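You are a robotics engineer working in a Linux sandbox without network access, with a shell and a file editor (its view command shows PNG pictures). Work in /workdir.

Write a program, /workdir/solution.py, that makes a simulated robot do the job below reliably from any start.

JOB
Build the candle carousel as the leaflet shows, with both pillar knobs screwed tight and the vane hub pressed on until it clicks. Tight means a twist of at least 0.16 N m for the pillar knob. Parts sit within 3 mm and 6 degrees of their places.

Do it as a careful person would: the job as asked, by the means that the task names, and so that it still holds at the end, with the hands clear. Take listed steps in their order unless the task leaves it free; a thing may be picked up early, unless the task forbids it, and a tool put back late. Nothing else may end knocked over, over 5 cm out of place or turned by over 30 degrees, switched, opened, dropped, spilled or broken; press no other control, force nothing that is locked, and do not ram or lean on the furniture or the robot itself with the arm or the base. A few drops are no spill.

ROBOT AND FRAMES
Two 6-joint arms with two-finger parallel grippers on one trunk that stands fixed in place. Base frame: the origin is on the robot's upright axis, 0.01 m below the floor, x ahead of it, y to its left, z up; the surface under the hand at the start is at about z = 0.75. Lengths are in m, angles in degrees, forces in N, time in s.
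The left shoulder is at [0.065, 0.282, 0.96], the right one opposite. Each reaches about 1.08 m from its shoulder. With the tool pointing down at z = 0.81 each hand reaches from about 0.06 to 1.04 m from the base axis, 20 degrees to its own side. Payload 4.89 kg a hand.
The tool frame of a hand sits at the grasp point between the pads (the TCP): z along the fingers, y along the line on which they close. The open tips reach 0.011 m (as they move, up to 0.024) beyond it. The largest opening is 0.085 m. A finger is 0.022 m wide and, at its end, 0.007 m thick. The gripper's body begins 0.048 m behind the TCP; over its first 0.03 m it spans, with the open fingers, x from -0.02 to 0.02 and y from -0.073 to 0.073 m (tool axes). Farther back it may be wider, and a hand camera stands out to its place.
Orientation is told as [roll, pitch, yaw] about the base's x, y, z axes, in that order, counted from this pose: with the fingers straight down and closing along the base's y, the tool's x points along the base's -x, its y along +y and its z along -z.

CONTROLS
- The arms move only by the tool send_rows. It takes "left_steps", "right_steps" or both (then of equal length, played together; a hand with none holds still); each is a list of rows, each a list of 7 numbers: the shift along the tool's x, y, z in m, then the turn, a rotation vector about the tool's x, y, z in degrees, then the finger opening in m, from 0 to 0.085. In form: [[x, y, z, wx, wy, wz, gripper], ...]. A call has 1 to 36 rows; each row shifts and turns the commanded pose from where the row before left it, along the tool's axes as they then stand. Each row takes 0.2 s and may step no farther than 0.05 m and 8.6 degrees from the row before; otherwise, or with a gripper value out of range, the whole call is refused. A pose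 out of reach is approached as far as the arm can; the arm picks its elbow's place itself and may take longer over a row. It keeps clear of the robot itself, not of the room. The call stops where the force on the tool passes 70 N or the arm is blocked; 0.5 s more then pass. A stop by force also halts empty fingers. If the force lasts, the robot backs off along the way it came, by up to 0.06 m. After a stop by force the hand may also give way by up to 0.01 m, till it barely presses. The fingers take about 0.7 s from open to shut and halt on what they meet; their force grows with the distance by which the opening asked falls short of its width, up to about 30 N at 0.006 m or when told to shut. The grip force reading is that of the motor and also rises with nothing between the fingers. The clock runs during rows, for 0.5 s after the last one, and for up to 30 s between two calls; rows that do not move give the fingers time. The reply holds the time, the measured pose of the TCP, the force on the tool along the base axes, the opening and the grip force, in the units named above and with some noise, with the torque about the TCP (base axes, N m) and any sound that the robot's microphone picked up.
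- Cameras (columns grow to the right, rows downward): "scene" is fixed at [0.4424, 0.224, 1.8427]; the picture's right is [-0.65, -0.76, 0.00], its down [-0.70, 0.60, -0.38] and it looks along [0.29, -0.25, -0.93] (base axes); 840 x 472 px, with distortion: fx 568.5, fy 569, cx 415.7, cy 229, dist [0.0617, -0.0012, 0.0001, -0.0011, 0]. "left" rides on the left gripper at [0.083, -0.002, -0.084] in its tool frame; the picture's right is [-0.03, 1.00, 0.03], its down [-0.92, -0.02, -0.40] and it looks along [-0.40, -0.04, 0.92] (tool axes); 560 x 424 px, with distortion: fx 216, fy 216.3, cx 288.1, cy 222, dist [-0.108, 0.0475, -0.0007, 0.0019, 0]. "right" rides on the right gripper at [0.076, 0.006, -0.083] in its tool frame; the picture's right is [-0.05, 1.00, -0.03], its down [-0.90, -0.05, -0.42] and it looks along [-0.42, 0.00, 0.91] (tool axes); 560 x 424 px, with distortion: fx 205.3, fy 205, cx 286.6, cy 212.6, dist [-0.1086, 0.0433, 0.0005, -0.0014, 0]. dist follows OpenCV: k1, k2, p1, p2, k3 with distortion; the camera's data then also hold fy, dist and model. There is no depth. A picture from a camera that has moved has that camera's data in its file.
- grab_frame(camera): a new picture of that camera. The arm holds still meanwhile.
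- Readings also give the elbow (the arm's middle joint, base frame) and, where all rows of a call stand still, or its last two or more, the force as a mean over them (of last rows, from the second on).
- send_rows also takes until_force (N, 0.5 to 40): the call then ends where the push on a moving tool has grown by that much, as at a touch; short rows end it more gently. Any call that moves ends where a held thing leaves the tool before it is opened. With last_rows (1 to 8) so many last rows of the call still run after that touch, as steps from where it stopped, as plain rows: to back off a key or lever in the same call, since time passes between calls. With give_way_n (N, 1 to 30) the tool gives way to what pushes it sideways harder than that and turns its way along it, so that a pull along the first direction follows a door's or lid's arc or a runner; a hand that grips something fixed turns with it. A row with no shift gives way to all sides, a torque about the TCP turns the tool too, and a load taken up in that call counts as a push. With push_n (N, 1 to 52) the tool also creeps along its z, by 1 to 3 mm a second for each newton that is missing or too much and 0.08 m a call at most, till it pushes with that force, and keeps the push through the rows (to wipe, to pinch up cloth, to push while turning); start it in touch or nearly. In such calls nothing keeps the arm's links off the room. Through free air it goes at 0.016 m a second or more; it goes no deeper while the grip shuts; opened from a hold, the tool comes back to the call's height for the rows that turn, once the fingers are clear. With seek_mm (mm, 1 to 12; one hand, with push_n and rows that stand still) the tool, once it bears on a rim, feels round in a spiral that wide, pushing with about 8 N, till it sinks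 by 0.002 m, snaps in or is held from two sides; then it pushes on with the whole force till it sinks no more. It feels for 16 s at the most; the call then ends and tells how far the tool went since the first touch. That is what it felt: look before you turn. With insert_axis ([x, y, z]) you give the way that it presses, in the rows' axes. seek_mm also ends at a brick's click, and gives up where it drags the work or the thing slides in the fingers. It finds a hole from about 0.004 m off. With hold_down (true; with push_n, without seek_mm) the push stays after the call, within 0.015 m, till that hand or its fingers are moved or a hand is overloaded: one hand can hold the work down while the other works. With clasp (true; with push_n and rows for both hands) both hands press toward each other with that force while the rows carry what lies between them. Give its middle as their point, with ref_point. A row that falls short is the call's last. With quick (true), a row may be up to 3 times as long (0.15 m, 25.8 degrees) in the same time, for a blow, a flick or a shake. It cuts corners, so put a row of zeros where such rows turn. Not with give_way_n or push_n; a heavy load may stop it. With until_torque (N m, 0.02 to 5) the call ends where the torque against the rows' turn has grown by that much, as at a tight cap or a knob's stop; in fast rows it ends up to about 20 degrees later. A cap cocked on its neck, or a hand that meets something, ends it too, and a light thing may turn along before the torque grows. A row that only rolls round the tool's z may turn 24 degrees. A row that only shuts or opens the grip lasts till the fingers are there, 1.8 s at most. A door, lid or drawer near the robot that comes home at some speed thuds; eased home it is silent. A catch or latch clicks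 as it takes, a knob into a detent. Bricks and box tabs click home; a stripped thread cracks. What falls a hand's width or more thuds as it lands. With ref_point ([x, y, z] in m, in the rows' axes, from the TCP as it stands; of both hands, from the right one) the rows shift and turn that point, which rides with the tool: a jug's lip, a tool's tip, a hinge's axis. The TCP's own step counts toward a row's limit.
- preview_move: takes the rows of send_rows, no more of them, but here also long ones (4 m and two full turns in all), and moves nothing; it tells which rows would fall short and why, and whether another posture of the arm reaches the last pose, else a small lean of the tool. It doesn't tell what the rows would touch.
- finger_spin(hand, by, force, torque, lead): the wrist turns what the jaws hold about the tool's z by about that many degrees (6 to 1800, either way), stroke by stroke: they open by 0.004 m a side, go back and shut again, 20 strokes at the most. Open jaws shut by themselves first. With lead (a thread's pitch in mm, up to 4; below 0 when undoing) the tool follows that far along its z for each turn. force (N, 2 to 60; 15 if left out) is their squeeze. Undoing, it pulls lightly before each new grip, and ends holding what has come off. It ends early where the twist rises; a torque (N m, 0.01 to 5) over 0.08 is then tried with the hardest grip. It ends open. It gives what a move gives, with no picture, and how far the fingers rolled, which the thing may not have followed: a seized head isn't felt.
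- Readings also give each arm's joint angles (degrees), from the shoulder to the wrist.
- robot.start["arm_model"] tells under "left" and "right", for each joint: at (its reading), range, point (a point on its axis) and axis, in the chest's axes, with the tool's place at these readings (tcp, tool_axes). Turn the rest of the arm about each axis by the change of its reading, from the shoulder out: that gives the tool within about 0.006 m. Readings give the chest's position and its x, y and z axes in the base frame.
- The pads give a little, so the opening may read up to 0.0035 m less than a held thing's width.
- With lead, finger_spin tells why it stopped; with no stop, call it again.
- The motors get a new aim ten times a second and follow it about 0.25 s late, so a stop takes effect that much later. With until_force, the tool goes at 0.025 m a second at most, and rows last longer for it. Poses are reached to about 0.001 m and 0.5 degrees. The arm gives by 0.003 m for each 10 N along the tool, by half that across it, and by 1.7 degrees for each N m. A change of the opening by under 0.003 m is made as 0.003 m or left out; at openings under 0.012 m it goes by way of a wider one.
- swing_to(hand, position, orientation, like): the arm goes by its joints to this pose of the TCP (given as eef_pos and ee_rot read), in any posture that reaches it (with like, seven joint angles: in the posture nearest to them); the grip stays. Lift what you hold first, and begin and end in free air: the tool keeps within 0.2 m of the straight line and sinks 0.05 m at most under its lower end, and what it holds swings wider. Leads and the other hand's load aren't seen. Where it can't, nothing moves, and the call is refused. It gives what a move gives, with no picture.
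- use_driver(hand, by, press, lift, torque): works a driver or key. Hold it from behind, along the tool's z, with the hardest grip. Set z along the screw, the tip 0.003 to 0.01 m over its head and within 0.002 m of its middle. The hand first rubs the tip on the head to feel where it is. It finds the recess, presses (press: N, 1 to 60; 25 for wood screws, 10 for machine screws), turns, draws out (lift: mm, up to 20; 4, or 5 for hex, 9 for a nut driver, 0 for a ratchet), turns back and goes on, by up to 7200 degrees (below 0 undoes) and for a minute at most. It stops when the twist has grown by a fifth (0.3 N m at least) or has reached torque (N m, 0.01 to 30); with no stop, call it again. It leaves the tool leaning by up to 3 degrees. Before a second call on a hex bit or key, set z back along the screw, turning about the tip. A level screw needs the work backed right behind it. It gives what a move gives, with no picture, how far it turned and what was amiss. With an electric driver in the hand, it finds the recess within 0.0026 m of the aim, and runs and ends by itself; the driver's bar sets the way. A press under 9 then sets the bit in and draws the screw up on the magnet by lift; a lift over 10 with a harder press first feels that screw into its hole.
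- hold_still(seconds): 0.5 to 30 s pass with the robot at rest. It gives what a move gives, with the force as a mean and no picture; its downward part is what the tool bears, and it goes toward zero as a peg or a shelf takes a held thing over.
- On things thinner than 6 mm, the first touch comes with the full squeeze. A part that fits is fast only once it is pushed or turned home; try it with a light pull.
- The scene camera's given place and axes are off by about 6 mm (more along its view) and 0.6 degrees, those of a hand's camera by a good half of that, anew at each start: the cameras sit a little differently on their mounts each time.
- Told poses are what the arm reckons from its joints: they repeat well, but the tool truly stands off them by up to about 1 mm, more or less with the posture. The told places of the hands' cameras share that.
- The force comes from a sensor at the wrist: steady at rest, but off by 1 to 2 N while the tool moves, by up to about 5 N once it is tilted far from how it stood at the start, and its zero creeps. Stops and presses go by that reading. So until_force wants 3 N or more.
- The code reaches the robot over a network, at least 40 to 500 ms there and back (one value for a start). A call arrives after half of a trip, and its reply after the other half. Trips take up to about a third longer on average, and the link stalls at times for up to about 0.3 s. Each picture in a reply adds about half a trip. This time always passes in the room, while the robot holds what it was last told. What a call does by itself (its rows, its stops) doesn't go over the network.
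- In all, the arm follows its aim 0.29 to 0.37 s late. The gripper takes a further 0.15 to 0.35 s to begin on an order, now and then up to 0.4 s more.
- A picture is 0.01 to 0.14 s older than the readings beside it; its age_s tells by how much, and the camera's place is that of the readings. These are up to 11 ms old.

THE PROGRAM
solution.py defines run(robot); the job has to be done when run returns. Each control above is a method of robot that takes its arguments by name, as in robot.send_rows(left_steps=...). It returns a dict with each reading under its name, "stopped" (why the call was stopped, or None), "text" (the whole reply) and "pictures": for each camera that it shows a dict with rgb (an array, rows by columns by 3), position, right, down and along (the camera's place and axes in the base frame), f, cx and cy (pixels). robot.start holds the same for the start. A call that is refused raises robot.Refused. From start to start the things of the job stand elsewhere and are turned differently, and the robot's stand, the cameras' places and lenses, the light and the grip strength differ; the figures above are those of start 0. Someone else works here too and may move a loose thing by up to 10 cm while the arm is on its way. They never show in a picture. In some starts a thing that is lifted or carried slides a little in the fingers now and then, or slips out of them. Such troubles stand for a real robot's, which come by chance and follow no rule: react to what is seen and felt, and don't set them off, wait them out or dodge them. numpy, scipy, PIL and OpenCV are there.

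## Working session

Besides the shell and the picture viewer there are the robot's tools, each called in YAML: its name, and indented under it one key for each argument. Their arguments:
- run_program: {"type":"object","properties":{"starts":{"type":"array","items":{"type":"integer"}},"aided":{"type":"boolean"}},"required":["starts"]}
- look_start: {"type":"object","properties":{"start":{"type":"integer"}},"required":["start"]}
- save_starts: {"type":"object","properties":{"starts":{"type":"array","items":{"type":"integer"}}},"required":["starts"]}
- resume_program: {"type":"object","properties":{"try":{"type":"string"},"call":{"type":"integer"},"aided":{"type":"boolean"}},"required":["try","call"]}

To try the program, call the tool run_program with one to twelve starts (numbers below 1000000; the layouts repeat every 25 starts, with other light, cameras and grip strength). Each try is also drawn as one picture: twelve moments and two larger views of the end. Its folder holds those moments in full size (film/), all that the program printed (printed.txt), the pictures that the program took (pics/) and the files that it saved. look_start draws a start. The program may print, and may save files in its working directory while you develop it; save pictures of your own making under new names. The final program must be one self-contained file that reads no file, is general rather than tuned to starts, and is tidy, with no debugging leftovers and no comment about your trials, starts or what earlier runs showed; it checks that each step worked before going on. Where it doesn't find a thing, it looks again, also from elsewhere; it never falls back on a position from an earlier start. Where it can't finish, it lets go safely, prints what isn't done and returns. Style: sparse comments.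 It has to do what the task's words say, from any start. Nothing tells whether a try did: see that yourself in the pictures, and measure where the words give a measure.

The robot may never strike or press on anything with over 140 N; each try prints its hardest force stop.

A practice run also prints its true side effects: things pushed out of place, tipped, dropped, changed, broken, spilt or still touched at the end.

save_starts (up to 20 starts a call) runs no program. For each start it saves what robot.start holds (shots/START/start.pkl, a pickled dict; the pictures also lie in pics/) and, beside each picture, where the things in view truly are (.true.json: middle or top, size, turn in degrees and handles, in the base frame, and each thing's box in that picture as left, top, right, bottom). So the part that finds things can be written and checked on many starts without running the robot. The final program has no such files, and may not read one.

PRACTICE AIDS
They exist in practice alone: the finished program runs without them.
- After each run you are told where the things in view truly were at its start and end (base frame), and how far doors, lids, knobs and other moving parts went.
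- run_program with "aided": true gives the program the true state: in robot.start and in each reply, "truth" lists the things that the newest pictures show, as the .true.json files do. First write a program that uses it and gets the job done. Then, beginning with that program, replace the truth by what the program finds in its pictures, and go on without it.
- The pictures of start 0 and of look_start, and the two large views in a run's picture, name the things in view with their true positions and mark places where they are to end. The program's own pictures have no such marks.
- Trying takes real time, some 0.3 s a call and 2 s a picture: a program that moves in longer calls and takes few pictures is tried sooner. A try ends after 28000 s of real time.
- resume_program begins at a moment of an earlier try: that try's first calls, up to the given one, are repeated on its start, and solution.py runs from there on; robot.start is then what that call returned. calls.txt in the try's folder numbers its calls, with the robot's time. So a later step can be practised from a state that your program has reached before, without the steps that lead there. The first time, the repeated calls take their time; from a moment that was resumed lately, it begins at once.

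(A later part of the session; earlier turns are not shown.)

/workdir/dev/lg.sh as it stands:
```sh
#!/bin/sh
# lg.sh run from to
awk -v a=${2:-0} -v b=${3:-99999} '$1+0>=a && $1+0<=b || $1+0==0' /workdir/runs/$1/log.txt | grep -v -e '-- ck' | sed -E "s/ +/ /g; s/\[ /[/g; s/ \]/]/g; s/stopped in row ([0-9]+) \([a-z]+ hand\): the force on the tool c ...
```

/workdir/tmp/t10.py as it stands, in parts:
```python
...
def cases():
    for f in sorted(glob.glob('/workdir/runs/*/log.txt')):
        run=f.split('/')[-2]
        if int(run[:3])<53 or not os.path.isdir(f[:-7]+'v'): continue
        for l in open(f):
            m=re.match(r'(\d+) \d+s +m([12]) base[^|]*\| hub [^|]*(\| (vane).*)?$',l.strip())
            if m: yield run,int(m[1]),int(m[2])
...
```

run_program:
  starts: [411,412,416,242,244]
  aided: true

```text
start 411: the program ran to its end; ended at 625 s after 352 calls; force stops 0; side effects: none; picture: runs/067_start411/film.png
truly, at the start (base frame, m): carousel base middle [0.762, -0.055, 0.811], turned -96.0 degrees; turntable middle [0.927, -0.517, 0.812], turned -154.0 degrees; snowman middle [0.592, -0.498, 0.763], turned 117.0 degrees; fir tree middle [0.889, -0.241, 0.763], turned -12.0 degrees; fir tree middle [0.633, -0.534, 0.763], turned -112.0 degrees; pillar middle [0.877, -0.293, 0.801], turned -178.0 degrees; pillar middle [0.882, -0.342, 0.801], turned 21.0 degrees; crossbar middle [0.628, -0.095, 0.739], turned 98.0 degrees; vane middle [0.596, 0.254, 0.738], turned -60.0 degrees; vane middle [0.607, 0.08, 0.74], turned -106.0 degrees; vane middle [0.755, 0.187, 0.74], turned -91.0 degrees; vane middle [0.974, 0.203, 0.74], turned -98.0 degrees; vane middle [0.725, 0.354, 0.74], turned 178.0 degrees; vane middle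 [0.944, 0.027, 0.74], turned 89.0 degrees; cream tealight middle [0.809, -0.229, 0.741], turned 46.0 degrees; cream tealight middle [0.742, -0.259, 0.741], turned -48.0 degrees
truly, at the end (base frame, m): carousel base middle [0.762, -0.055, 0.811], turned -96.0 degrees; turntable middle [0.762, -0.055, 0.834], turned 52.0 degrees; snowman middle [0.738, -0.065, 0.816], turned 154.0 degrees; fir tree middle [0.784, -0.072, 0.816], turned -156.0 degrees; fir tree middle [0.767, -0.029, 0.815], turned 60.0 degrees; pillar middle [0.877, -0.293, 0.801], turned -178.0 degrees; pillar middle [0.882, -0.342, 0.801], turned 21.0 degrees; crossbar middle [0.628, -0.095, 0.739], turned 98.0 degrees; vane middle [0.596, 0.254, 0.738], turned -60.0 degrees; vane middle [0.607, 0.08, 0.74], turned -106.0 degrees; vane middle [0.755, 0.187, 0.74], turned -91.0 degrees; vane middle [0.974, 0.203, 0.74], turned -98.0 degrees; vane middle [0.725, 0.354, 0.74], turned 178.0 degrees; vane middle [0.944, 0.027, 0.74], turned 89.0 degrees; cream tealight middle [0.821, -0.008, 0.764], turned 70.0 degrees; cream tealight middle [0.704, -0.103, 0.764], turned -27.0 degrees
RuntimeError: stop
something has been moved x1;

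start 412: the program ran to its end; ended at 621 s after 354 calls; force stops 0; side effects: none; picture: runs/067_start412/film.png
truly, at the start (base frame, m): carousel base middle [0.823, -0.115, 0.811], turned -74.0 degrees; turntable middle [0.865, -0.513, 0.812], turned -12.0 degrees; snowman middle [0.756, -0.496, 0.763], turned -62.0 degrees; fir tree middle [1.026, -0.023, 0.763], turned -8.0 degrees; fir tree middle [0.634, -0.508, 0.763], turned -100.0 degrees; pillar middle [0.868, -0.278, 0.801], turned -127.0 degrees; pillar middle [0.868, -0.322, 0.801], turned -38.0 degrees; crossbar middle [0.637, -0.161, 0.739], turned 81.0 degrees; vane middle [0.733, 0.089, 0.74], turned 70.0 degrees; vane middle [0.618, 0.112, 0.744], turned -87.0 degrees; vane middle [0.817, 0.34, 0.74], turned 178.0 degrees; vane middle [0.98, 0.282, 0.74], turned 130.0 degrees; vane middle [0.867, 0.113, 0.755], turned -17.0 degrees; vane middle [0.845, 0.044, 0.755], turned -17.0 degrees; cream tealight middle [0.647, -0.322, 0.741], turned 70.0 degrees; cream tealight middle [0.741, -0.285, 0.741], turned 121.0 degrees
truly, at the end (base frame, m): carousel base middle [0.822, -0.115, 0.811], turned -75.0 degrees; turntable middle [0.822, -0.112, 0.834], turned 161.0 degrees; snowman middle [0.796, -0.119, 0.815], turned -35.0 degrees; fir tree middle [0.83, -0.087, 0.814], turned 124.0 degrees; fir tree middle [0.839, -0.133, 0.816], turned 76.0 degrees; pillar middle [0.868, -0.278, 0.801], turned -127.0 degrees; pillar middle [0.868, -0.322, 0.801], turned -38.0 degrees; crossbar middle [0.637, -0.161, 0.739], turned 81.0 degrees; vane middle [0.733, 0.089, 0.74], turned 70.0 degrees; vane middle [0.618, 0.112, 0.744], turned -87.0 degrees; vane middle [0.817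, 0.34, 0.74], turned 178.0 degrees; vane middle [0.98, 0.282, 0.74], turned 130.0 degrees; vane middle [0.867, 0.113, 0.755], turned -17.0 degrees; vane middle [0.845, 0.044, 0.755], turned -17.0 degrees; cream tealight middle [0.86, -0.05, 0.763], turned 115.0 degrees; cream tealight middle [0.888, -0.153, 0.763], turned 106.0 degrees
RuntimeError: stop

start 416: the program ran to its end; ended at 677 s after 332 calls; force stops 0; side effects: none; picture: runs/067_start416/film.png
truly, at the start (base frame, m): carousel base middle [0.849, -0.145, 0.812], turned -100.0 degrees; turntable middle [1.006, -0.564, 0.813], turned -91.0 degrees; snowman middle [0.653, -0.45, 0.764], turned 128.0 degrees; fir tree middle [0.766, -0.291, 0.764], turned -53.0 degrees; fir tree middle [0.881, -0.317, 0.764], turned 112.0 degrees; pillar middle [0.862, -0.376, 0.802], turned -150.0 degrees; pillar middle [0.88, -0.42, 0.802], turned 166.0 degrees; crossbar middle [0.695, -0.146, 0.74], turned -106.0 degrees; vane middle [0.673, 0.158, 0.741], turned 75.0 degrees; vane middle [0.788, 0.04, 0.741], turned -75.0 degrees; vane middle [0.848, 0.312, 0.741], turned 126.0 degrees; vane middle [0.995, 0.103, 0.741], turned 171.0 degrees; vane middle [0.983, 0.033, 0.741], turned 177.0 degrees; vane middle [1.085, 0.268, 0.741], turned 32.0 degrees; cream tealight middle [0.805, -0.344, 0.742], turned -69.0 degrees; cream tealight middle [0.755, -0.44, 0.742], turned 24.0 degrees
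truly, at the end (base frame, m): carousel base middle [0.849, -0.145, 0.812], turned -100.0 degrees; turntable middle [0.849, -0.148, 0.835], turned 146.0 degrees; snowman middle [0.822, -0.145, 0.816], turned 138.0 degrees; fir tree middle [0.864, -0.125, 0.817], turned 167.0 degrees; fir tree middle [0.861, -0.171, 0.815], turned -28.0 degrees; pillar middle [0.862, -0.376, 0.802], turned -150.0 degrees; pillar middle [0.88, -0.42, 0.802], turned 166.0 degrees; crossbar middle [0.695, -0.146, 0.74], turned -106.0 degrees; vane middle [0.673, 0.158, 0.741], turned 75.0 degrees; vane middle [0.788, 0.04, 0.741], turned -75.0 degrees; vane middle [0.848, 0.312, 0.741], turned 126.0 degrees; vane middle [0.995, 0.103, 0.741], turned 171.0 degrees; vane middle [0.983, 0.033, 0.741], turned 177.0 degrees; vane middle [1.085, 0.268, 0.741], turned 32.0 degrees; cream tealight middle [0.787, -0.188, 0.764], turned 27.0 degrees; cream tealight middle [0.892, -0.206, 0.764], turned 15.0 degrees
RuntimeError: stop

start 242: the program ran to its end; ended at 645 s after 369 calls; force stops 0; side effects: none; picture: runs/067_start242/film.png
truly, at the start (base frame, m): carousel base middle [0.87, -0.119, 0.826], turned -109.0 degrees; turntable middle [0.894, -0.584, 0.827], turned 105.0 degrees; snowman middle [0.875, -0.358, 0.778], turned -115.0 degrees; fir tree middle [0.718, -0.314, 0.778], turned -72.0 degrees; fir tree middle [0.757, -0.459, 0.778], turned -17.0 degrees; pillar middle [0.974, -0.349, 0.816], turned -165.0 degrees; pillar middle [0.979, -0.401, 0.816], turned -69.0 degrees; crossbar middle [0.706, -0.188, 0.754], turned 90.0 degrees; vane middle [0.851, 0.298, 0.755], turned -178.0 degrees; vane middle [0.807, 0.153, 0.77], turned -6.0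 degrees; vane middle [0.677, 0.141, 0.755], turned 68.0 degrees; vane middle [1.022, 0.276, 0.755], turned 67.0 degrees; vane middle [0.928, 0.093, 0.77], turned -20.0 degrees; vane middle [0.983, 0.03, 0.755], turned 16.0 degrees; cream tealight middle [0.841, -0.445, 0.756], turned -17.0 degrees; cream tealight middle [0.703, -0.583, 0.756], turned -9.0 degrees
truly, at the end (base frame, m): carousel base middle [0.857, -0.124, 0.826], turned -72.0 degrees; turntable middle [0.854, -0.123, 0.849], turned -48.0 degrees; snowman middle [0.835, -0.141, 0.829], turned -72.0 degrees; fir tree middle [0.88, -0.131, 0.831], turned 152.0 degrees; fir tree middle [0.849, -0.096, 0.829], turned -108.0 degrees; pillar middle [0.974, -0.349, 0.816], turned -165.0 degrees; pillar middle [0.979, -0.401, 0.816], turned -69.0 degrees; crossbar middle [0.706, -0.188, 0.754], turned 90.0 degrees; vane middle [0.851, 0.298, 0.755], turned -178.0 degrees; vane middle [0.807, 0.153, 0.77], turned -6.0 degrees; vane middle [0.677, 0.141, 0.755], turned 68.0 degrees; vane middle [1.022, 0.276, 0.755], turned 67.0 degrees; vane middle [0.928, 0.093, 0.77], turned -20.0 degrees; vane middle [0.983, 0.03, 0.755], turned 16.0 degrees; cream tealight middle [0.822, -0.192, 0.778], turned 42.0 degrees; cream tealight middle [0.924, -0.157, 0.778], turned 28.0 degrees
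RuntimeError: stop

start 244: the program ran to its end; ended at 901 s after 436 calls; force stops 0; side effects: none; picture: runs/067_start244/film.png
truly, at the start (base frame, m): carousel base middle [0.808, -0.156, 0.815], turned -101.0 degrees; turntable middle [0.801, -0.593, 0.828], turned -9.0 degrees; snowman middle [0.991, -0.235, 0.767], turned 30.0 degrees; fir tree middle [0.683, -0.505, 0.767], turned -92.0 degrees; fir tree middle [0.849, -0.342, 0.767], turned -72.0 degrees; pillar middle [0.853, -0.448, 0.805], turned -153.0 degrees; pillar middle [0.821, -0.477, 0.805], turned 0.0 degrees; crossbar middle [0.612, -0.2, 0.743], turned 75.0 degrees; vane middle [0.73, 0.28, 0.744], turned -130.0 degrees; vane middle [0.838, 0.302, 0.744], turned 82.0 degrees; vane middle [0.795, 0.096, 0.744], turned 95.0 degrees; vane middle [1.055, 0.191, 0.744], turned -21.0 degrees; vane middle [1.023, 0.088, 0.744], turned 169.0 degrees; vane middle [0.955, -0.005, 0.744], turned -140.0 degrees; cream tealight middle [0.654, -0.583, 0.745], turned -101.0 degrees; cream tealight middle [0.566, -0.538, 0.745], turned -26.0 degrees
truly, at the end (base frame, m): carousel base middle [0.806, -0.156, 0.815], turned -102.0 degrees; turntable middle [0.806, -0.156, 0.838], turned -69.0 degrees; snowman middle [0.827, -0.173, 0.819], turned 142.0 degrees; fir tree middle [0.781, -0.166, 0.819], turned -56.0 degrees; fir tree middle [0.81, -0.129, 0.819], turned -171.0 degrees; pillar middle [0.853, -0.448, 0.805], turned -153.0 degrees; pillar middle [0.821, -0.477, 0.805], turned 0.0 degrees; crossbar middle [0.612, -0.2, 0.743], turned 75.0 degrees; vane middle [0.73, 0.28, 0.744], turned -130.0 degrees; vane middle [0.838, 0.302, 0.744], turned 82.0 degrees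; vane middle [0.795, 0.096, 0.744], turned 95.0 degrees; vane middle [1.055, 0.191, 0.744], turned -21.0 degrees; vane middle [1.023, 0.088, 0.744], turned 169.0 degrees; vane middle [0.955, -0.005, 0.744], turned -140.0 degrees; cream tealight middle [0.765, -0.093, 0.767], turned -18.0 degrees; cream tealight middle [0.847, -0.219, 0.767], turned -22.0 degrees
RuntimeError: stop
```

```bash
cd /workdir && cat src/*.py > solution.py; python3 dev/judge.py 067 | sed -E 's/crossbar.*(tree [0-9])/\1/; s/ vane.*//'; for r in runs/067_*; do echo "== $r"; sh dev/lg.sh $(basename $r) | grep -E "TURN|##|MOUNT (tree|snow)|found" | cut -c1-70 | tr '\n' ';'; echo; done
```

```text
067_start242 turntable 1:3.2/3 tree 2:3.2/3 snowman 1:2.4/3
067_start244 turntable 1:0.0/0 tree 2:0.4/0 snowman 1:0.0/0
067_start411 turntable 1:0.0/0 tree 2:1.4/0 snowman 1:1.4/0
067_start412 turntable 1:3.0/3 tree 2:2.8/3 snowman 1:1.3/3
067_start416 turntable 1:3.0/2 tree 2:2.6/2 snowman 1:1.9/2
== runs/067_start242
246 MOUNT tree tool [-.1 -24.9 16.7];263 TURN turntable -80;274 ## ORIENT turntable 24;289 MOUNT tree tool [-3 -35.2 27.8];308 TURN turntable -140;319 ## ORIENT turntable 120;319 TURN turntable -120;344 MOUNT snowman tool [-1.9 -23.6 43];
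== runs/067_start244
287 MOUNT tree tool [0 -25 -10.3];305 TURN turntable -100;316 ## ORIENT turntable 39;316 TURN turntable -40;338 MOUNT tree tool [-3 -25.7 7];411 MOUNT snowman tool [-.2 -22.6 141.5];
== runs/067_start411
86 ## Trying again: something has been moved.;86 ## Looking for the tealight.;97 found tealight [761.1 -321 733.6] [0 0 0] err[-.9 -1 -.4] ;241 MOUNT tree tool [0 -25.5 -21.1];263 TURN turntable -100;289 MOUNT tree tool [-3 -25.4 -4.7];303 TURN turntable -100;327 MOUNT snowman tool [-2.1 -23.1 6.8];
== runs/067_start412
209 MOUNT tree tool [-.2 -24.9 15.8];247 TURN turntable -80;271 MOUNT tree tool [-2.7 -25.7 30.6];292 TURN turntable -120;303 ## ORIENT turntable 48;303 TURN turntable -60;326 MOUNT snowman tool [-2.8 -23.8 12];
== runs/067_start416
219 MOUNT tree tool [-.3 -35.4 4.5];239 TURN turntable 80;262 MOUNT tree tool [2.2 -26.5 -23.9];284 TURN turntable 140;307 MOUNT snowman tool [2 -24.3 -5.9];
```

```bash
cd /workdir && for r in runs/067_*; do sh dev/lg.sh $(basename $r) | grep -E "^[0-9]+ m[0-9]" | tail -4 | sed -E 's/base[^|]*\|//; s/r\[[^]]*\]//g' | cut -c1-150; done
```

```text
369 m2  turntable .63 d[0 0 0]  er tilt 2.1/3
369 m2  turntable .63 d[0 0 0] er tilt 2.1/3 | tree .61 d[0 -.2 .7]  er tilt 2.4/3
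369 m2  turntable .62 d[0 0 0]  er tilt 2.2/3 | tree .64 d[.2 .2 1]  er tilt 2.3/3
369 m2  turntable .63 d[0 0 0]  er tilt 2.2/3 | snowman .64 d[-.8 .1 .8]  er tilt 2.9/3
436 m2  turntable .71 d[0 0 0]  er tilt .3/0
436 m2  turntable .70 d[0 0 0]  er tilt .4/0 | tree .67 d[-.5 .2 .8]  er tilt .6/0
436 m2  turntable .69 d[0 0 0]  er tilt .5/0 | tree .76 d[.2 .3 .2]  er tilt .5/0
436 m2  turntable .71 d[0 0 0]  er tilt .2/0 | snowman .68 d[-.7 -.1 1.1]  er tilt .2/0
352 m2  turntable .63 d[0 0 0]  er tilt .6/0
352 m2  turntable .63 d[0 0 0]  er tilt .7/0 | tree .66 d[-.3 -.5 .2]  er tilt .2/0
352 m2  turntable .65 d[0 0 0]  er tilt .5/0 | tree .66 d[-.6 .6 .8]  er tilt .2/0
352 m2  turntable .64 d[0 0 0]  er tilt .5/0 | snowman .67 d[-.3 .4 .7]  er tilt .4/0
354 m2  turntable .59 d[0 0 0]  er tilt 2.2/3
354 m2  turntable .58 d[0 0 0]  er tilt 2.2/3 | tree .60 d[.4 0 .7]  er tilt 3.8/3
354 m2  turntable .59 d[0 0 0]  er tilt 2.2/3 | tree .66 d[-.4 -.2 1.2]  er tilt 2.6/3
354 m2  turntable .60 d[0 0 0]  er tilt 2.2/3 | snowman .59 d[-.7 .4 .8]  er tilt 2.8/3
332 m2  turntable .64 d[0 0 0]  er tilt 2.4/2
332 m2  turntable .62 d[0 0 0]  er tilt 2.4/2 | tree .65 d[.1 .2 .3]  er tilt 2.0/2
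332 m2  turntable .62 d[0 0 0] er tilt 2.4/2 | tree .63 d[-.3 .4 1.1]  er tilt 2.2/2
332 m2  turntable .65 d[0 0 0]  er tilt 2.3/2 | snowman .65 d[-.5 .1 .9]  er tilt 2.3/2
```

```bash
cd /workdir && cat src/*.py | cmp - solution.py && cp solution.py bak/solution_v5.py && python3 dev/lint.py; wc -l solution.py; cat dev/judge.py; cat dev/ends.py
```

```text
unused def run
2209 lines
2208 solution.py
import glob,pickle,sys,re,math,numpy as np
from numpy.linalg import norm
w=lambda x,p:(x+p/2)%p-p/2
pol=lambda r,a,z:np.array([r*math.cos(math.radians(a)),r*math.sin(math.radians(a)),z])
def judge(T):
    """T: dicts name, centre (mm), yaw, tilt. Worst miss of each kind against its seat."""
    g=lambda n:[x for x in T if x['name'].endswith(n)]; b=g('base')[0]; c=b['c']; out={}
    def miss(n,seats):
        if g(n): out[n]='%d:%.1f'%(len(g(n)),max(min(norm(x['c']-s) for s in seats) for x in g(n)))+('/%d'%max(x['tilt'] for x in g(n)) if 'tilt' in b else '')
    miss('turntable',[c+(0,0,23)]); miss('crossbar',[c+(0,0,62)]); miss('pillar',[c+pol(74,b['yaw']+a,0) for a in (0,180)])
    miss('tealight',[c+pol(75,b['yaw']+45+a,-48) for a in (0,90,180,270)])
    t=g('turntable')[0]
    for n in ('tree','snowman'): miss(n,[c+pol(27,t['yaw']+30+a,4) for a in (0,120,240)])
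    if g('vane'):
        y=np.array([x['yaw'] for x in g('vane')]); m=np.angle(np.exp(6j*np.radians(y)).mean(),True)/6
        miss('vane',[c+pol(66,m+a,104) for a in range(0,360,60)]); out['vyaw']='%.0f'%abs(w(y-m,60)).max()
    return ' '.join(f'{k} {v}' for k,v in out.items())
if __name__=='__main__':
    if sys.argv[1:]==['-']:
        N=dict(b='base',T='turntable',s='snowman',t='tree',p='pillar',c='crossbar',v='vane',l='tealight')
        for l in sys.stdin:
            if l.strip(): print(l.split()[0],judge([dict(name=N[k],c=np.array([x,y,z],float),yaw=float(a or 0)) for k,x,y,z,a in re.findall(r'([a-zT])(-?\d+),(-?\d+),(-?\d+)(?:,(-?\d+))?',l)]))
    else:
        exec(open('/workdir/dev/lib.py').read())
        for run in sorted(r for a in sys.argv[1:] for r in glob.glob(f'/workdir/runs/{a}*')):
            if not glob.glob(run+'/v/*') : continue
            T=[]
            for f in sorted(glob.glob(run+'/v/*.pkl'),key=lambda f:-int(f.split('/')[-1][:-4]))[:2]:
                for x in pickle.load(open(f,'rb'))[0]['truth']:
                    x['c']=np.array(x['centre'])*1e3
                    if not any(y['name']==x['name'] and norm(y['c']-x['c'])<9 for y in T): T.append(x)
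            print(run.split('/')[-1],judge(T),[(x['name'][-4:],(x['c']-T[0]['c'])[2].round(),x['tilt']) for x in T if x['name'][-3:] in('nob','hub')])
import cv2,numpy as np,glob,sys,json,re
# ends.py runprefix "start:x,y,z" ... : close-ups of the finished carousel from the last pictures
def proj(d,p):
    v=np.array(p)-d['position']; c=np.array([v@d['right'],v@d['down'],v@d['along']])
    if c[2]<0.05: return None,None
    uv,_=cv2.projectPoints(c[None],np.zeros(3),np.zeros(3),np.array([[d['f'],0,d['cx']],[0,d.get('fy',d['f']),d['cy']],[0,0,1.]]),np.array(d['dist'],float))
    return uv.ravel(),np.linalg.norm(c)
rows=[]
for a in sys.argv[2:]:
    s,p=a.split(':'); p=np.array(eval(p))+[0,0,.03]
    fs=sorted(glob.glob(f'/workdir/runs/{sys.argv[1]}_start{s}/pics/*.json'),key=lambda f:int(f.split('/')[-1].split('_')[0]))[-4:]
    ims=[]
    for f in fs:
        d=json.load(open(f)); uv,r=proj(d,p); im=cv2.imread(f[:-4]+'png')
        k=330/(0.30*d['f']/r); M=np.array([[k,0,165-k*uv[0]],[0,k,165-k*uv[1]]])
        im=cv2.warpAffine(im,M,(330,330),flags=cv2.INTER_CUBIC)
        if d['down'][2]>0: im=im[::-1,::-1].copy()
        cv2.putText(im,s,(3,13),0,.5,(0,255,0)); ims.append((abs((p-d['position'])[2])/r+(r<.17),im))
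    ims.sort(key=lambda x:x[0]); rows+= [i for _,i in ims[:2]]
while len(rows)%4: rows.append(rows[0]*0)
cv2.imwrite('/workdir/tmp/a.png',np.vstack([np.hstack(rows[i:i+4]) for i in range(0,len(rows),4)]))
```

run_program:
  starts: [417,418,419,420,421,422]

```text
start 417: the program ran to its end; ended at 1768 s after 847 calls; force stops 0; side effects: none; picture: runs/068_start417/film.png
truly, at the start (base frame, m): carousel base middle [0.87, -0.119, 0.816], turned -109.0 degrees; turntable middle [0.894, -0.584, 0.817], turned 105.0 degrees; snowman middle [0.875, -0.358, 0.768], turned -115.0 degrees; fir tree middle [0.718, -0.314, 0.768], turned -72.0 degrees; fir tree middle [0.757, -0.459, 0.768], turned -17.0 degrees; pillar middle [0.974, -0.349, 0.806], turned -165.0 degrees; pillar middle [0.979, -0.401, 0.806], turned -69.0 degrees; crossbar middle [0.706, -0.188, 0.744], turned 90.0 degrees; vane middle [0.851, 0.298, 0.744], turned -178.0 degrees; vane middle [0.807, 0.153, 0.76], turned -6.0 degrees; vane middle [0.677, 0.141, 0.744], turned 68.0 degrees; vane middle [1.022, 0.276, 0.744], turned 67.0 degrees; vane middle [0.928, 0.093, 0.76], turned -20.0 degrees; vane middle [0.983, 0.03, 0.744], turned 16.0 degrees; cream tealight middle [0.841, -0.445, 0.746], turned -17.0 degrees; cream tealight middle [0.703, -0.583, 0.746], turned -9.0 degrees
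truly, at the end (base frame, m): carousel base middle [0.856, -0.117, 0.816], turned -56.0 degrees; turntable middle [0.856, -0.116, 0.839], turned 154.0 degrees; snowman middle [0.871, -0.139, 0.82], turned 9.0 degrees; fir tree middle [0.829, -0.118, 0.82], turned -38.0 degrees; fir tree middle [0.868, -0.092, 0.819], turned -119.0 degrees; pillar middle [0.814, -0.056, 0.816], turned -116.0 degrees; pillar middle [0.898, -0.178, 0.816], turned 11.0 degrees; crossbar middle [0.855, -0.117, 0.878], turned -56.0 degrees; vane middle [0.798, -0.149, 0.92], turned -150.0 degrees; vane middle [0.798, -0.082, 0.919], turned 150.0 degrees; vane middle [0.855, -0.049, 0.919], turned 90.0 degrees; vane middle [0.855, -0.182, 0.92], turned -90.0 degrees; vane middle [0.913, -0.082, 0.919], turned 30.0 degrees; vane middle [0.913, -0.149, 0.92], turned -30.0 degrees; cream tealight middle [0.842, -0.191, 0.768], turned -28.0 degrees; cream tealight middle [0.87, -0.043, 0.768], turned -5.0 degrees
Trying again: the left arm did not arrive.
Trying again: the left arm did not arrive.
The carousel is built.

start 418: the program ran to its end; ended at 1709 s after 897 calls; force stops 0; side effects: none; picture: runs/068_start418/film.png
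truly, at the start (base frame, m): carousel base middle [0.944, 0.186, 0.809], turned -170.0 degrees; turntable middle [1.107, -0.132, 0.81], turned 122.0 degrees; snowman middle [0.798, -0.192, 0.761], turned -23.0 degrees; fir tree middle [0.778, -0.074, 0.761], turned 136.0 degrees; fir tree middle [0.848, -0.235, 0.761], turned -160.0 degrees; pillar middle [1.051, 0.0, 0.799], turned -126.0 degrees; pillar middle [1.061, -0.053, 0.799], turned 171.0 degrees; crossbar middle [0.674, 0.037, 0.737], turned -81.0 degrees; vane middle [0.742, 0.587, 0.738], turned 44.0 degrees; vane middle [0.634, 0.487, 0.738], turned -143.0 degrees; vane middle [0.74, 0.208, 0.738], turned -34.0 degrees; vane middle [0.782, 0.48, 0.753], turned 8.0 degrees; vane middle [0.971, 0.413, 0.738], turned -69.0 degrees; vane middle [0.802, 0.337, 0.753], turned 8.0 degrees; cream tealight middle [0.829, 0.08, 0.739], turned -42.0 degrees; cream tealight middle [0.756, -0.157, 0.739], turned -144.0 degrees
truly, at the end (base frame, m): carousel base middle [0.754, 0.08, 0.809], turned 138.0 degrees; turntable middle [0.753, 0.08, 0.832], turned 80.0 degrees; snowman middle [0.736, 0.06, 0.813], turned 26.0 degrees; fir tree middle [0.78, 0.076, 0.813], turned -113.0 degrees; fir tree middle [0.744, 0.105, 0.813], turned 159.0 degrees; pillar middle [0.698, 0.129, 0.809], turned -109.0 degrees; pillar middle [0.809, 0.031, 0.809], turned -156.0 degrees; crossbar middle [0.753, 0.08, 0.871], turned 138.0 degrees; vane middle [0.812, 0.051, 0.914], turned -26.0 degrees; vane middle [0.697, 0.043, 0.913], turned -146.0 degrees; vane middle [0.692, 0.11, 0.912], turned 154.0 degrees; vane middle [0.756, 0.014, 0.913], turned -86.0 degrees; vane middle [0.748, 0.147, 0.913], turned 94.0 degrees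; vane middle [0.808, 0.117, 0.914], turned 34.0 degrees; cream tealight middle [0.749, 0.156, 0.761], turned -38.0 degrees; cream tealight middle [0.829, 0.085, 0.761], turned -137.0 degrees
The carousel is built.

start 419: the program ran to its end; ended at 1747 s after 806 calls; force stops 0; side effects: none; picture: runs/068_start419/film.png
truly, at the start (base frame, m): carousel base middle [0.808, -0.156, 0.816], turned -101.0 degrees; turntable middle [0.801, -0.593, 0.829], turned -9.0 degrees; snowman middle [0.991, -0.235, 0.768], turned 30.0 degrees; fir tree middle [0.683, -0.505, 0.768], turned -92.0 degrees; fir tree middle [0.849, -0.342, 0.768], turned -72.0 degrees; pillar middle [0.854, -0.447, 0.806], turned -153.0 degrees; pillar middle [0.821, -0.477, 0.806], turned 0.0 degrees; crossbar middle [0.612, -0.199, 0.744], turned 75.0 degrees; vane middle [0.73, 0.28, 0.745], turned -130.0 degrees; vane middle [0.838, 0.302, 0.745], turned 82.0 degrees; vane middle [0.795, 0.096, 0.745], turned 95.0 degrees; vane middle [1.055, 0.191, 0.745], turned -21.0 degrees; vane middle [1.023, 0.088, 0.745], turned 170.0 degrees; vane middle [0.955, -0.005, 0.745], turned -140.0 degrees; cream tealight middle [0.654, -0.583, 0.746], turned -101.0 degrees; cream tealight middle [0.566, -0.538, 0.746], turned -26.0 degrees
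truly, at the end (base frame, m): carousel base middle [0.808, -0.156, 0.816], turned -101.0 degrees; turntable middle [0.808, -0.155, 0.839], turned -65.0 degrees; snowman middle [0.83, -0.171, 0.821], turned 145.0 degrees; fir tree middle [0.784, -0.167, 0.82], turned -37.0 degrees; fir tree middle [0.81, -0.129, 0.82], turned -168.0 degrees; pillar middle [0.794, -0.229, 0.816], turned 53.0 degrees; pillar middle [0.822, -0.084, 0.816], turned -49.0 degrees; crossbar middle [0.808, -0.156, 0.878], turned 79.0 degrees; vane middle [0.785, -0.092, 0.92], turned 110.0 degrees; vane middle [0.742, -0.143, 0.92], turned 170.0 degrees; vane middle [0.873, -0.166, 0.921], turned -10.0 degrees; vane middle [0.83, -0.217, 0.921], turned -70.0 degrees; vane middle [0.85, -0.104, 0.92], turned 50.0 degrees; vane middle [0.765, -0.206, 0.921], turned -130.0 degrees; cream tealight middle [0.766, -0.093, 0.768], turned -22.0 degrees; cream tealight middle [0.85, -0.218, 0.768], turned -22.0 degrees
Looking for the vane.
The carousel is built.

start 420: the program ran to its end; ended at 1703 s after 872 calls; force stops 0; side effects: none; picture: runs/068_start420/film.png
truly, at the start (base frame, m): carousel base middle [0.829, 0.06, 0.826], turned -83.0 degrees; turntable middle [1.021, -0.298, 0.827], turned 166.0 degrees; snowman middle [0.756, -0.17, 0.778], turned -7.0 degrees; fir tree middle [1.042, -0.158, 0.778], turned 108.0 degrees; fir tree middle [0.683, -0.16, 0.778], turned -130.0 degrees; pillar middle [0.95, -0.139, 0.816], turned -119.0 degrees; pillar middle [0.917, -0.199, 0.816], turned 170.0 degrees; crossbar middle [0.698, 0.018, 0.754], turned -83.0 degrees; vane middle [0.724, 0.474, 0.754], turned 104.0 degrees; vane middle [0.694, 0.285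, 0.77], turned -3.0 degrees; vane middle [0.642, 0.483, 0.754], turned 97.0 degrees; vane middle [1.005, 0.184, 0.754], turned 96.0 degrees; vane middle [0.981, 0.427, 0.754], turned -33.0 degrees; vane middle [1.022, 0.285, 0.754], turned 5.0 degrees; cream tealight middle [0.68, -0.105, 0.756], turned -154.0 degrees; cream tealight middle [0.747, -0.3, 0.756], turned -163.0 degrees
truly, at the end (base frame, m): carousel base middle [0.766, 0.053, 0.826], turned -59.0 degrees; turntable middle [0.765, 0.052, 0.849], turned -43.0 degrees; snowman middle [0.748, 0.033, 0.829], turned 26.0 degrees; fir tree middle [0.758, 0.079, 0.83], turned -10.0 degrees; fir tree middle [0.792, 0.047, 0.83], turned 22.0 degrees; pillar middle [0.804, -0.01, 0.826], turned 38.0 degrees; pillar middle [0.728, 0.117, 0.826], turned 131.0 degrees; crossbar middle [0.765, 0.053, 0.888], turned 121.0 degrees; vane middle [0.83, 0.035, 0.93], turned -14.0 degrees; vane middle [0.811, 0.099, 0.93], turned 46.0 degrees; vane middle [0.747, 0.115, 0.93], turned 106.0 degrees; vane middle [0.701, 0.067, 0.929], turned 166.0 degrees; vane middle [0.719, 0.003, 0.929], turned -134.0 degrees; vane middle [0.784, -0.013, 0.929], turned -74.0 degrees; cream tealight middle [0.748, -0.02, 0.778], turned -138.0 degrees; cream tealight middle [0.839, 0.035, 0.778], turned -82.0 degrees
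Trying again: the vane slipped out of the fingers.
Looking for the vane.
Looking for the vane.
The carousel is built.

start 421: the program ran to its end; ended at 1676 s after 888 calls; force stops 0; side effects: none; picture: runs/068_start421/film.png
truly, at the start (base frame, m): carousel base middle [0.857, -0.012, 0.824], turned -115.0 degrees; turntable middle [0.982, -0.407, 0.825], turned -171.0 degrees; snowman middle [0.834, -0.216, 0.776], turned 165.0 degrees; fir tree middle [0.664, -0.13, 0.776], turned -78.0 degrees; fir tree middle [0.707, -0.428, 0.776], turned 160.0 degrees; pillar middle [0.905, -0.248, 0.814], turned 128.0 degrees; pillar middle [0.917, -0.285, 0.814], turned -50.0 degrees; crossbar middle [0.655, 0.017, 0.752], turned 78.0 degrees; vane middle [0.706, 0.429, 0.752], turned 64.0 degrees; vane middle [0.809, 0.261, 0.768], turned -9.0 degrees; vane middle [0.795, 0.151, 0.752], turned 3.0 degrees; vane middle [1.057, 0.294, 0.752], turned -99.0 degrees; vane middle [0.965, 0.308, 0.752], turned 67.0 degrees; vane middle [1.002, 0.16, 0.752], turned -31.0 degrees; cream tealight middle [0.598, -0.384, 0.754], turned 35.0 degrees; cream tealight middle [0.784, -0.322, 0.754], turned 109.0 degrees
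truly, at the end (base frame, m): carousel base middle [0.798, -0.019, 0.824], turned -70.0 degrees; turntable middle [0.798, -0.018, 0.847], turned 44.0 degrees; snowman middle [0.772, -0.025, 0.828], turned 180.0 degrees; fir tree middle [0.805, 0.007, 0.827], turned 145.0 degrees; fir tree middle [0.817, -0.038, 0.828], turned -51.0 degrees; pillar middle [0.823, -0.088, 0.824], turned -168.0 degrees; pillar middle [0.772, 0.05, 0.824], turned -121.0 degrees; crossbar middle [0.798, -0.019, 0.886], turned -70.0 degrees; vane middle [0.732, -0.023, 0.928], turned -175.0 degrees; vane middle [0.836, -0.072, 0.928], turned -55.0 degrees; vane middle [0.76, 0.037, 0.927], turned 125.0 degrees; vane middle [0.827, 0.042, 0.927], turned 65.0 degrees; vane middle [0.77, -0.078, 0.928], turned -115.0 degrees; vane middle [0.865, -0.012, 0.927], turned 5.0 degrees; cream tealight middle [0.83, 0.049, 0.776], turned -20.0 degrees; cream tealight middle [0.866, -0.052, 0.776], turned 99.0 degrees
Trying again: something has been moved.
Looking for the pillar.
Looking for the vane.
Looking for the vane.
The carousel is built.

start 422: the program ran to its end; ended at 1866 s after 800 calls; force stops 0; side effects: none; picture: runs/068_start422/film.png
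truly, at the start (base frame, m): carousel base middle [0.902, -0.164, 0.812], turned -172.0 degrees; turntable middle [0.88, -0.552, 0.813], turned 1.0 degrees; snowman middle [1.004, -0.414, 0.764], turned -73.0 degrees; fir tree middle [0.649, -0.136, 0.764], turned -119.0 degrees; fir tree middle [0.821, -0.355, 0.764], turned -102.0 degrees; pillar middle [0.92, -0.343, 0.802], turned -42.0 degrees; pillar middle [0.921, -0.415, 0.802], turned -96.0 degrees; crossbar middle [0.74, -0.18, 0.74], turned 100.0 degrees; vane middle [0.788, 0.287, 0.741], turned 165.0 degrees; vane middle [0.67, -0.039, 0.741], turned -121.0 degrees; vane middle [0.775, 0.039, 0.756], turned -10.0 degrees; vane middle [0.914, 0.242, 0.741], turned 135.0 degrees; vane middle [0.914, 0.136, 0.756], turned 13.0 degrees; vane middle [1.029, 0.187, 0.741], turned -103.0 degrees; cream tealight middle [0.618, -0.447, 0.742], turned 70.0 degrees; cream tealight middle [0.636, -0.357, 0.742], turned -69.0 degrees
truly, at the end (base frame, m): carousel base middle [0.879, -0.177, 0.812], turned 120.0 degrees; turntable middle [0.879, -0.177, 0.835], turned 114.0 degrees; snowman middle [0.857, -0.161, 0.816], turned 175.0 degrees; fir tree middle [0.904, -0.166, 0.816], turned 70.0 degrees; fir tree middle [0.877, -0.204, 0.816], turned 13.0 degrees; pillar middle [0.916, -0.241, 0.812], turned 2.0 degrees; pillar middle [0.843, -0.112, 0.812], turned -143.0 degrees; crossbar middle [0.879, -0.176, 0.874], turned -60.0 degrees; vane middle [0.939, -0.147, 0.916], turned 26.0 degrees; vane middle [0.883, -0.11, 0.916], turned 86.0 degrees; vane middle [0.875, -0.243, 0.916], turned -94.0 degrees; vane middle [0.824, -0.14, 0.916], turned 146.0 degrees; vane middle [0.935, -0.214, 0.916], turned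 -34.0 degrees; vane middle [0.82, -0.206, 0.917], turned -154.0 degrees; cream tealight middle [0.899, -0.104, 0.764], turned 54.0 degrees; cream tealight middle [0.859, -0.249, 0.764], turned -99.0 degrees
Trying again: something has been moved.
Looking for the tealight.
The carousel is built.
```

```bash
cd /workdir && python3 dev/judge.py - <<E
417 b856,-117,816,-56 T856,-116,839,154 s871,-139,820 t829,-118,820 t868,-92,819 p814,-56,816 p898,-178,816 c855,-117,878 v798,-149,920,-150 v798,-82,919,150 v855,-49,919,90 v855,-182,920,-90 v913,-82,919,30 v913,-149,920,-30 l842,-191,768 l870,-43,768
418 b754,80,809,138 T753,80,832,80 s736,60,813 t780,76,813 t744,105,813 p698,129,809 p809,31,809 c753,80,871 v812,51,914,-26 v697,43,913,-146 v692,110,912,154 v756,14,913,-86 v748,147,913,94 v808,117,914,34 l749,156,761 l829,85,761
419 b808,-156,816,-101 T808,-155,839,-65 s830,-171,821 t784,-167,820 t810,-129,820 p794,-229,816 p822,-84,816 c808,-156,878 v785,-92,920,110 v742,-143,920,170 v873,-166,921,-10 v830,-217,921,-70 v850,-104,920,50 v765,-206,921,-130 l766,-93,768 l850,-218,768
420 b766,53,826,-59 T765,52,849,-43 s748,33,829 t758,79,830 t792,47,830 p804,-10,826 p728,117,826 c765,53,888 v830,35,930,-14 v811,99,930,46 v747,115,930,106 v701,67,929,166 v719,3,929,-134 v784,-13,929,-74 l748,-20,778 l839,35,778
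421 b798,-19,824,-70 T798,-18,847,44 s772,-25,828 t805,7,827 t817,-38,828 p823,-88,824 p772,50,824 c798,-19,886 v732,-23,928,-175 v836,-72,928,-55 v760,37,927,125 v827,42,927,65 v770,-78,928,-115 v865,-12,927,5 l830,49,776 l866,-52,776
422 b879,-177,812,120 T879,-177,835,114 s857,-161,816 t904,-166,816 t877,-204,816 p916,-241,812 p843,-112,812 c879,-176,874 v939,-147,916,26 v883,-110,916,86 v875,-243,916,-94 v824,-140,916,146 v935,-214,916,-34 v820,-206,917,-154 l899,-104,764 l859,-249,764
E
python3 dev/ends.py 068 417:.856,-.117,.816 418:.754,.08,.809 419:.808,-.156,.816 420:.766,.053,.826 421:.798,-.019,.824 422:.879,-.177,.812
```

```text
417 turntable 1:1.0 crossbar 1:1.0 pillar 2:0.7 tealight 2:0.5 tree 2:1.3 snowman 1:0.4 vane 6:2.4 vyaw 0
418 turntable 1:1.0 crossbar 1:1.0 pillar 2:1.1 tealight 2:1.5 tree 2:0.9 snowman 1:0.9 vane 6:3.1 vyaw 0
419 turntable 1:1.0 crossbar 1:0.0 pillar 2:0.7 tealight 2:0.8 tree 2:0.6 snowman 1:1.1 vane 6:2.0 vyaw 0
420 turntable 1:1.4 crossbar 1:1.0 pillar 2:0.6 tealight 2:0.3 tree 2:0.3 snowman 1:1.1 vane 6:2.9 vyaw 0
421 turntable 1:1.0 crossbar 1:0.0 pillar 2:0.9 tealight 2:1.3 tree 2:1.1 snowman 1:0.6 vane 6:2.2 vyaw 0
422 turntable 1:0.0 crossbar 1:1.0 pillar 2:1.4 tealight 2:0.8 tree 2:0.8 snowman 1:0.2 vane 6:1.3 vyaw 0
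```

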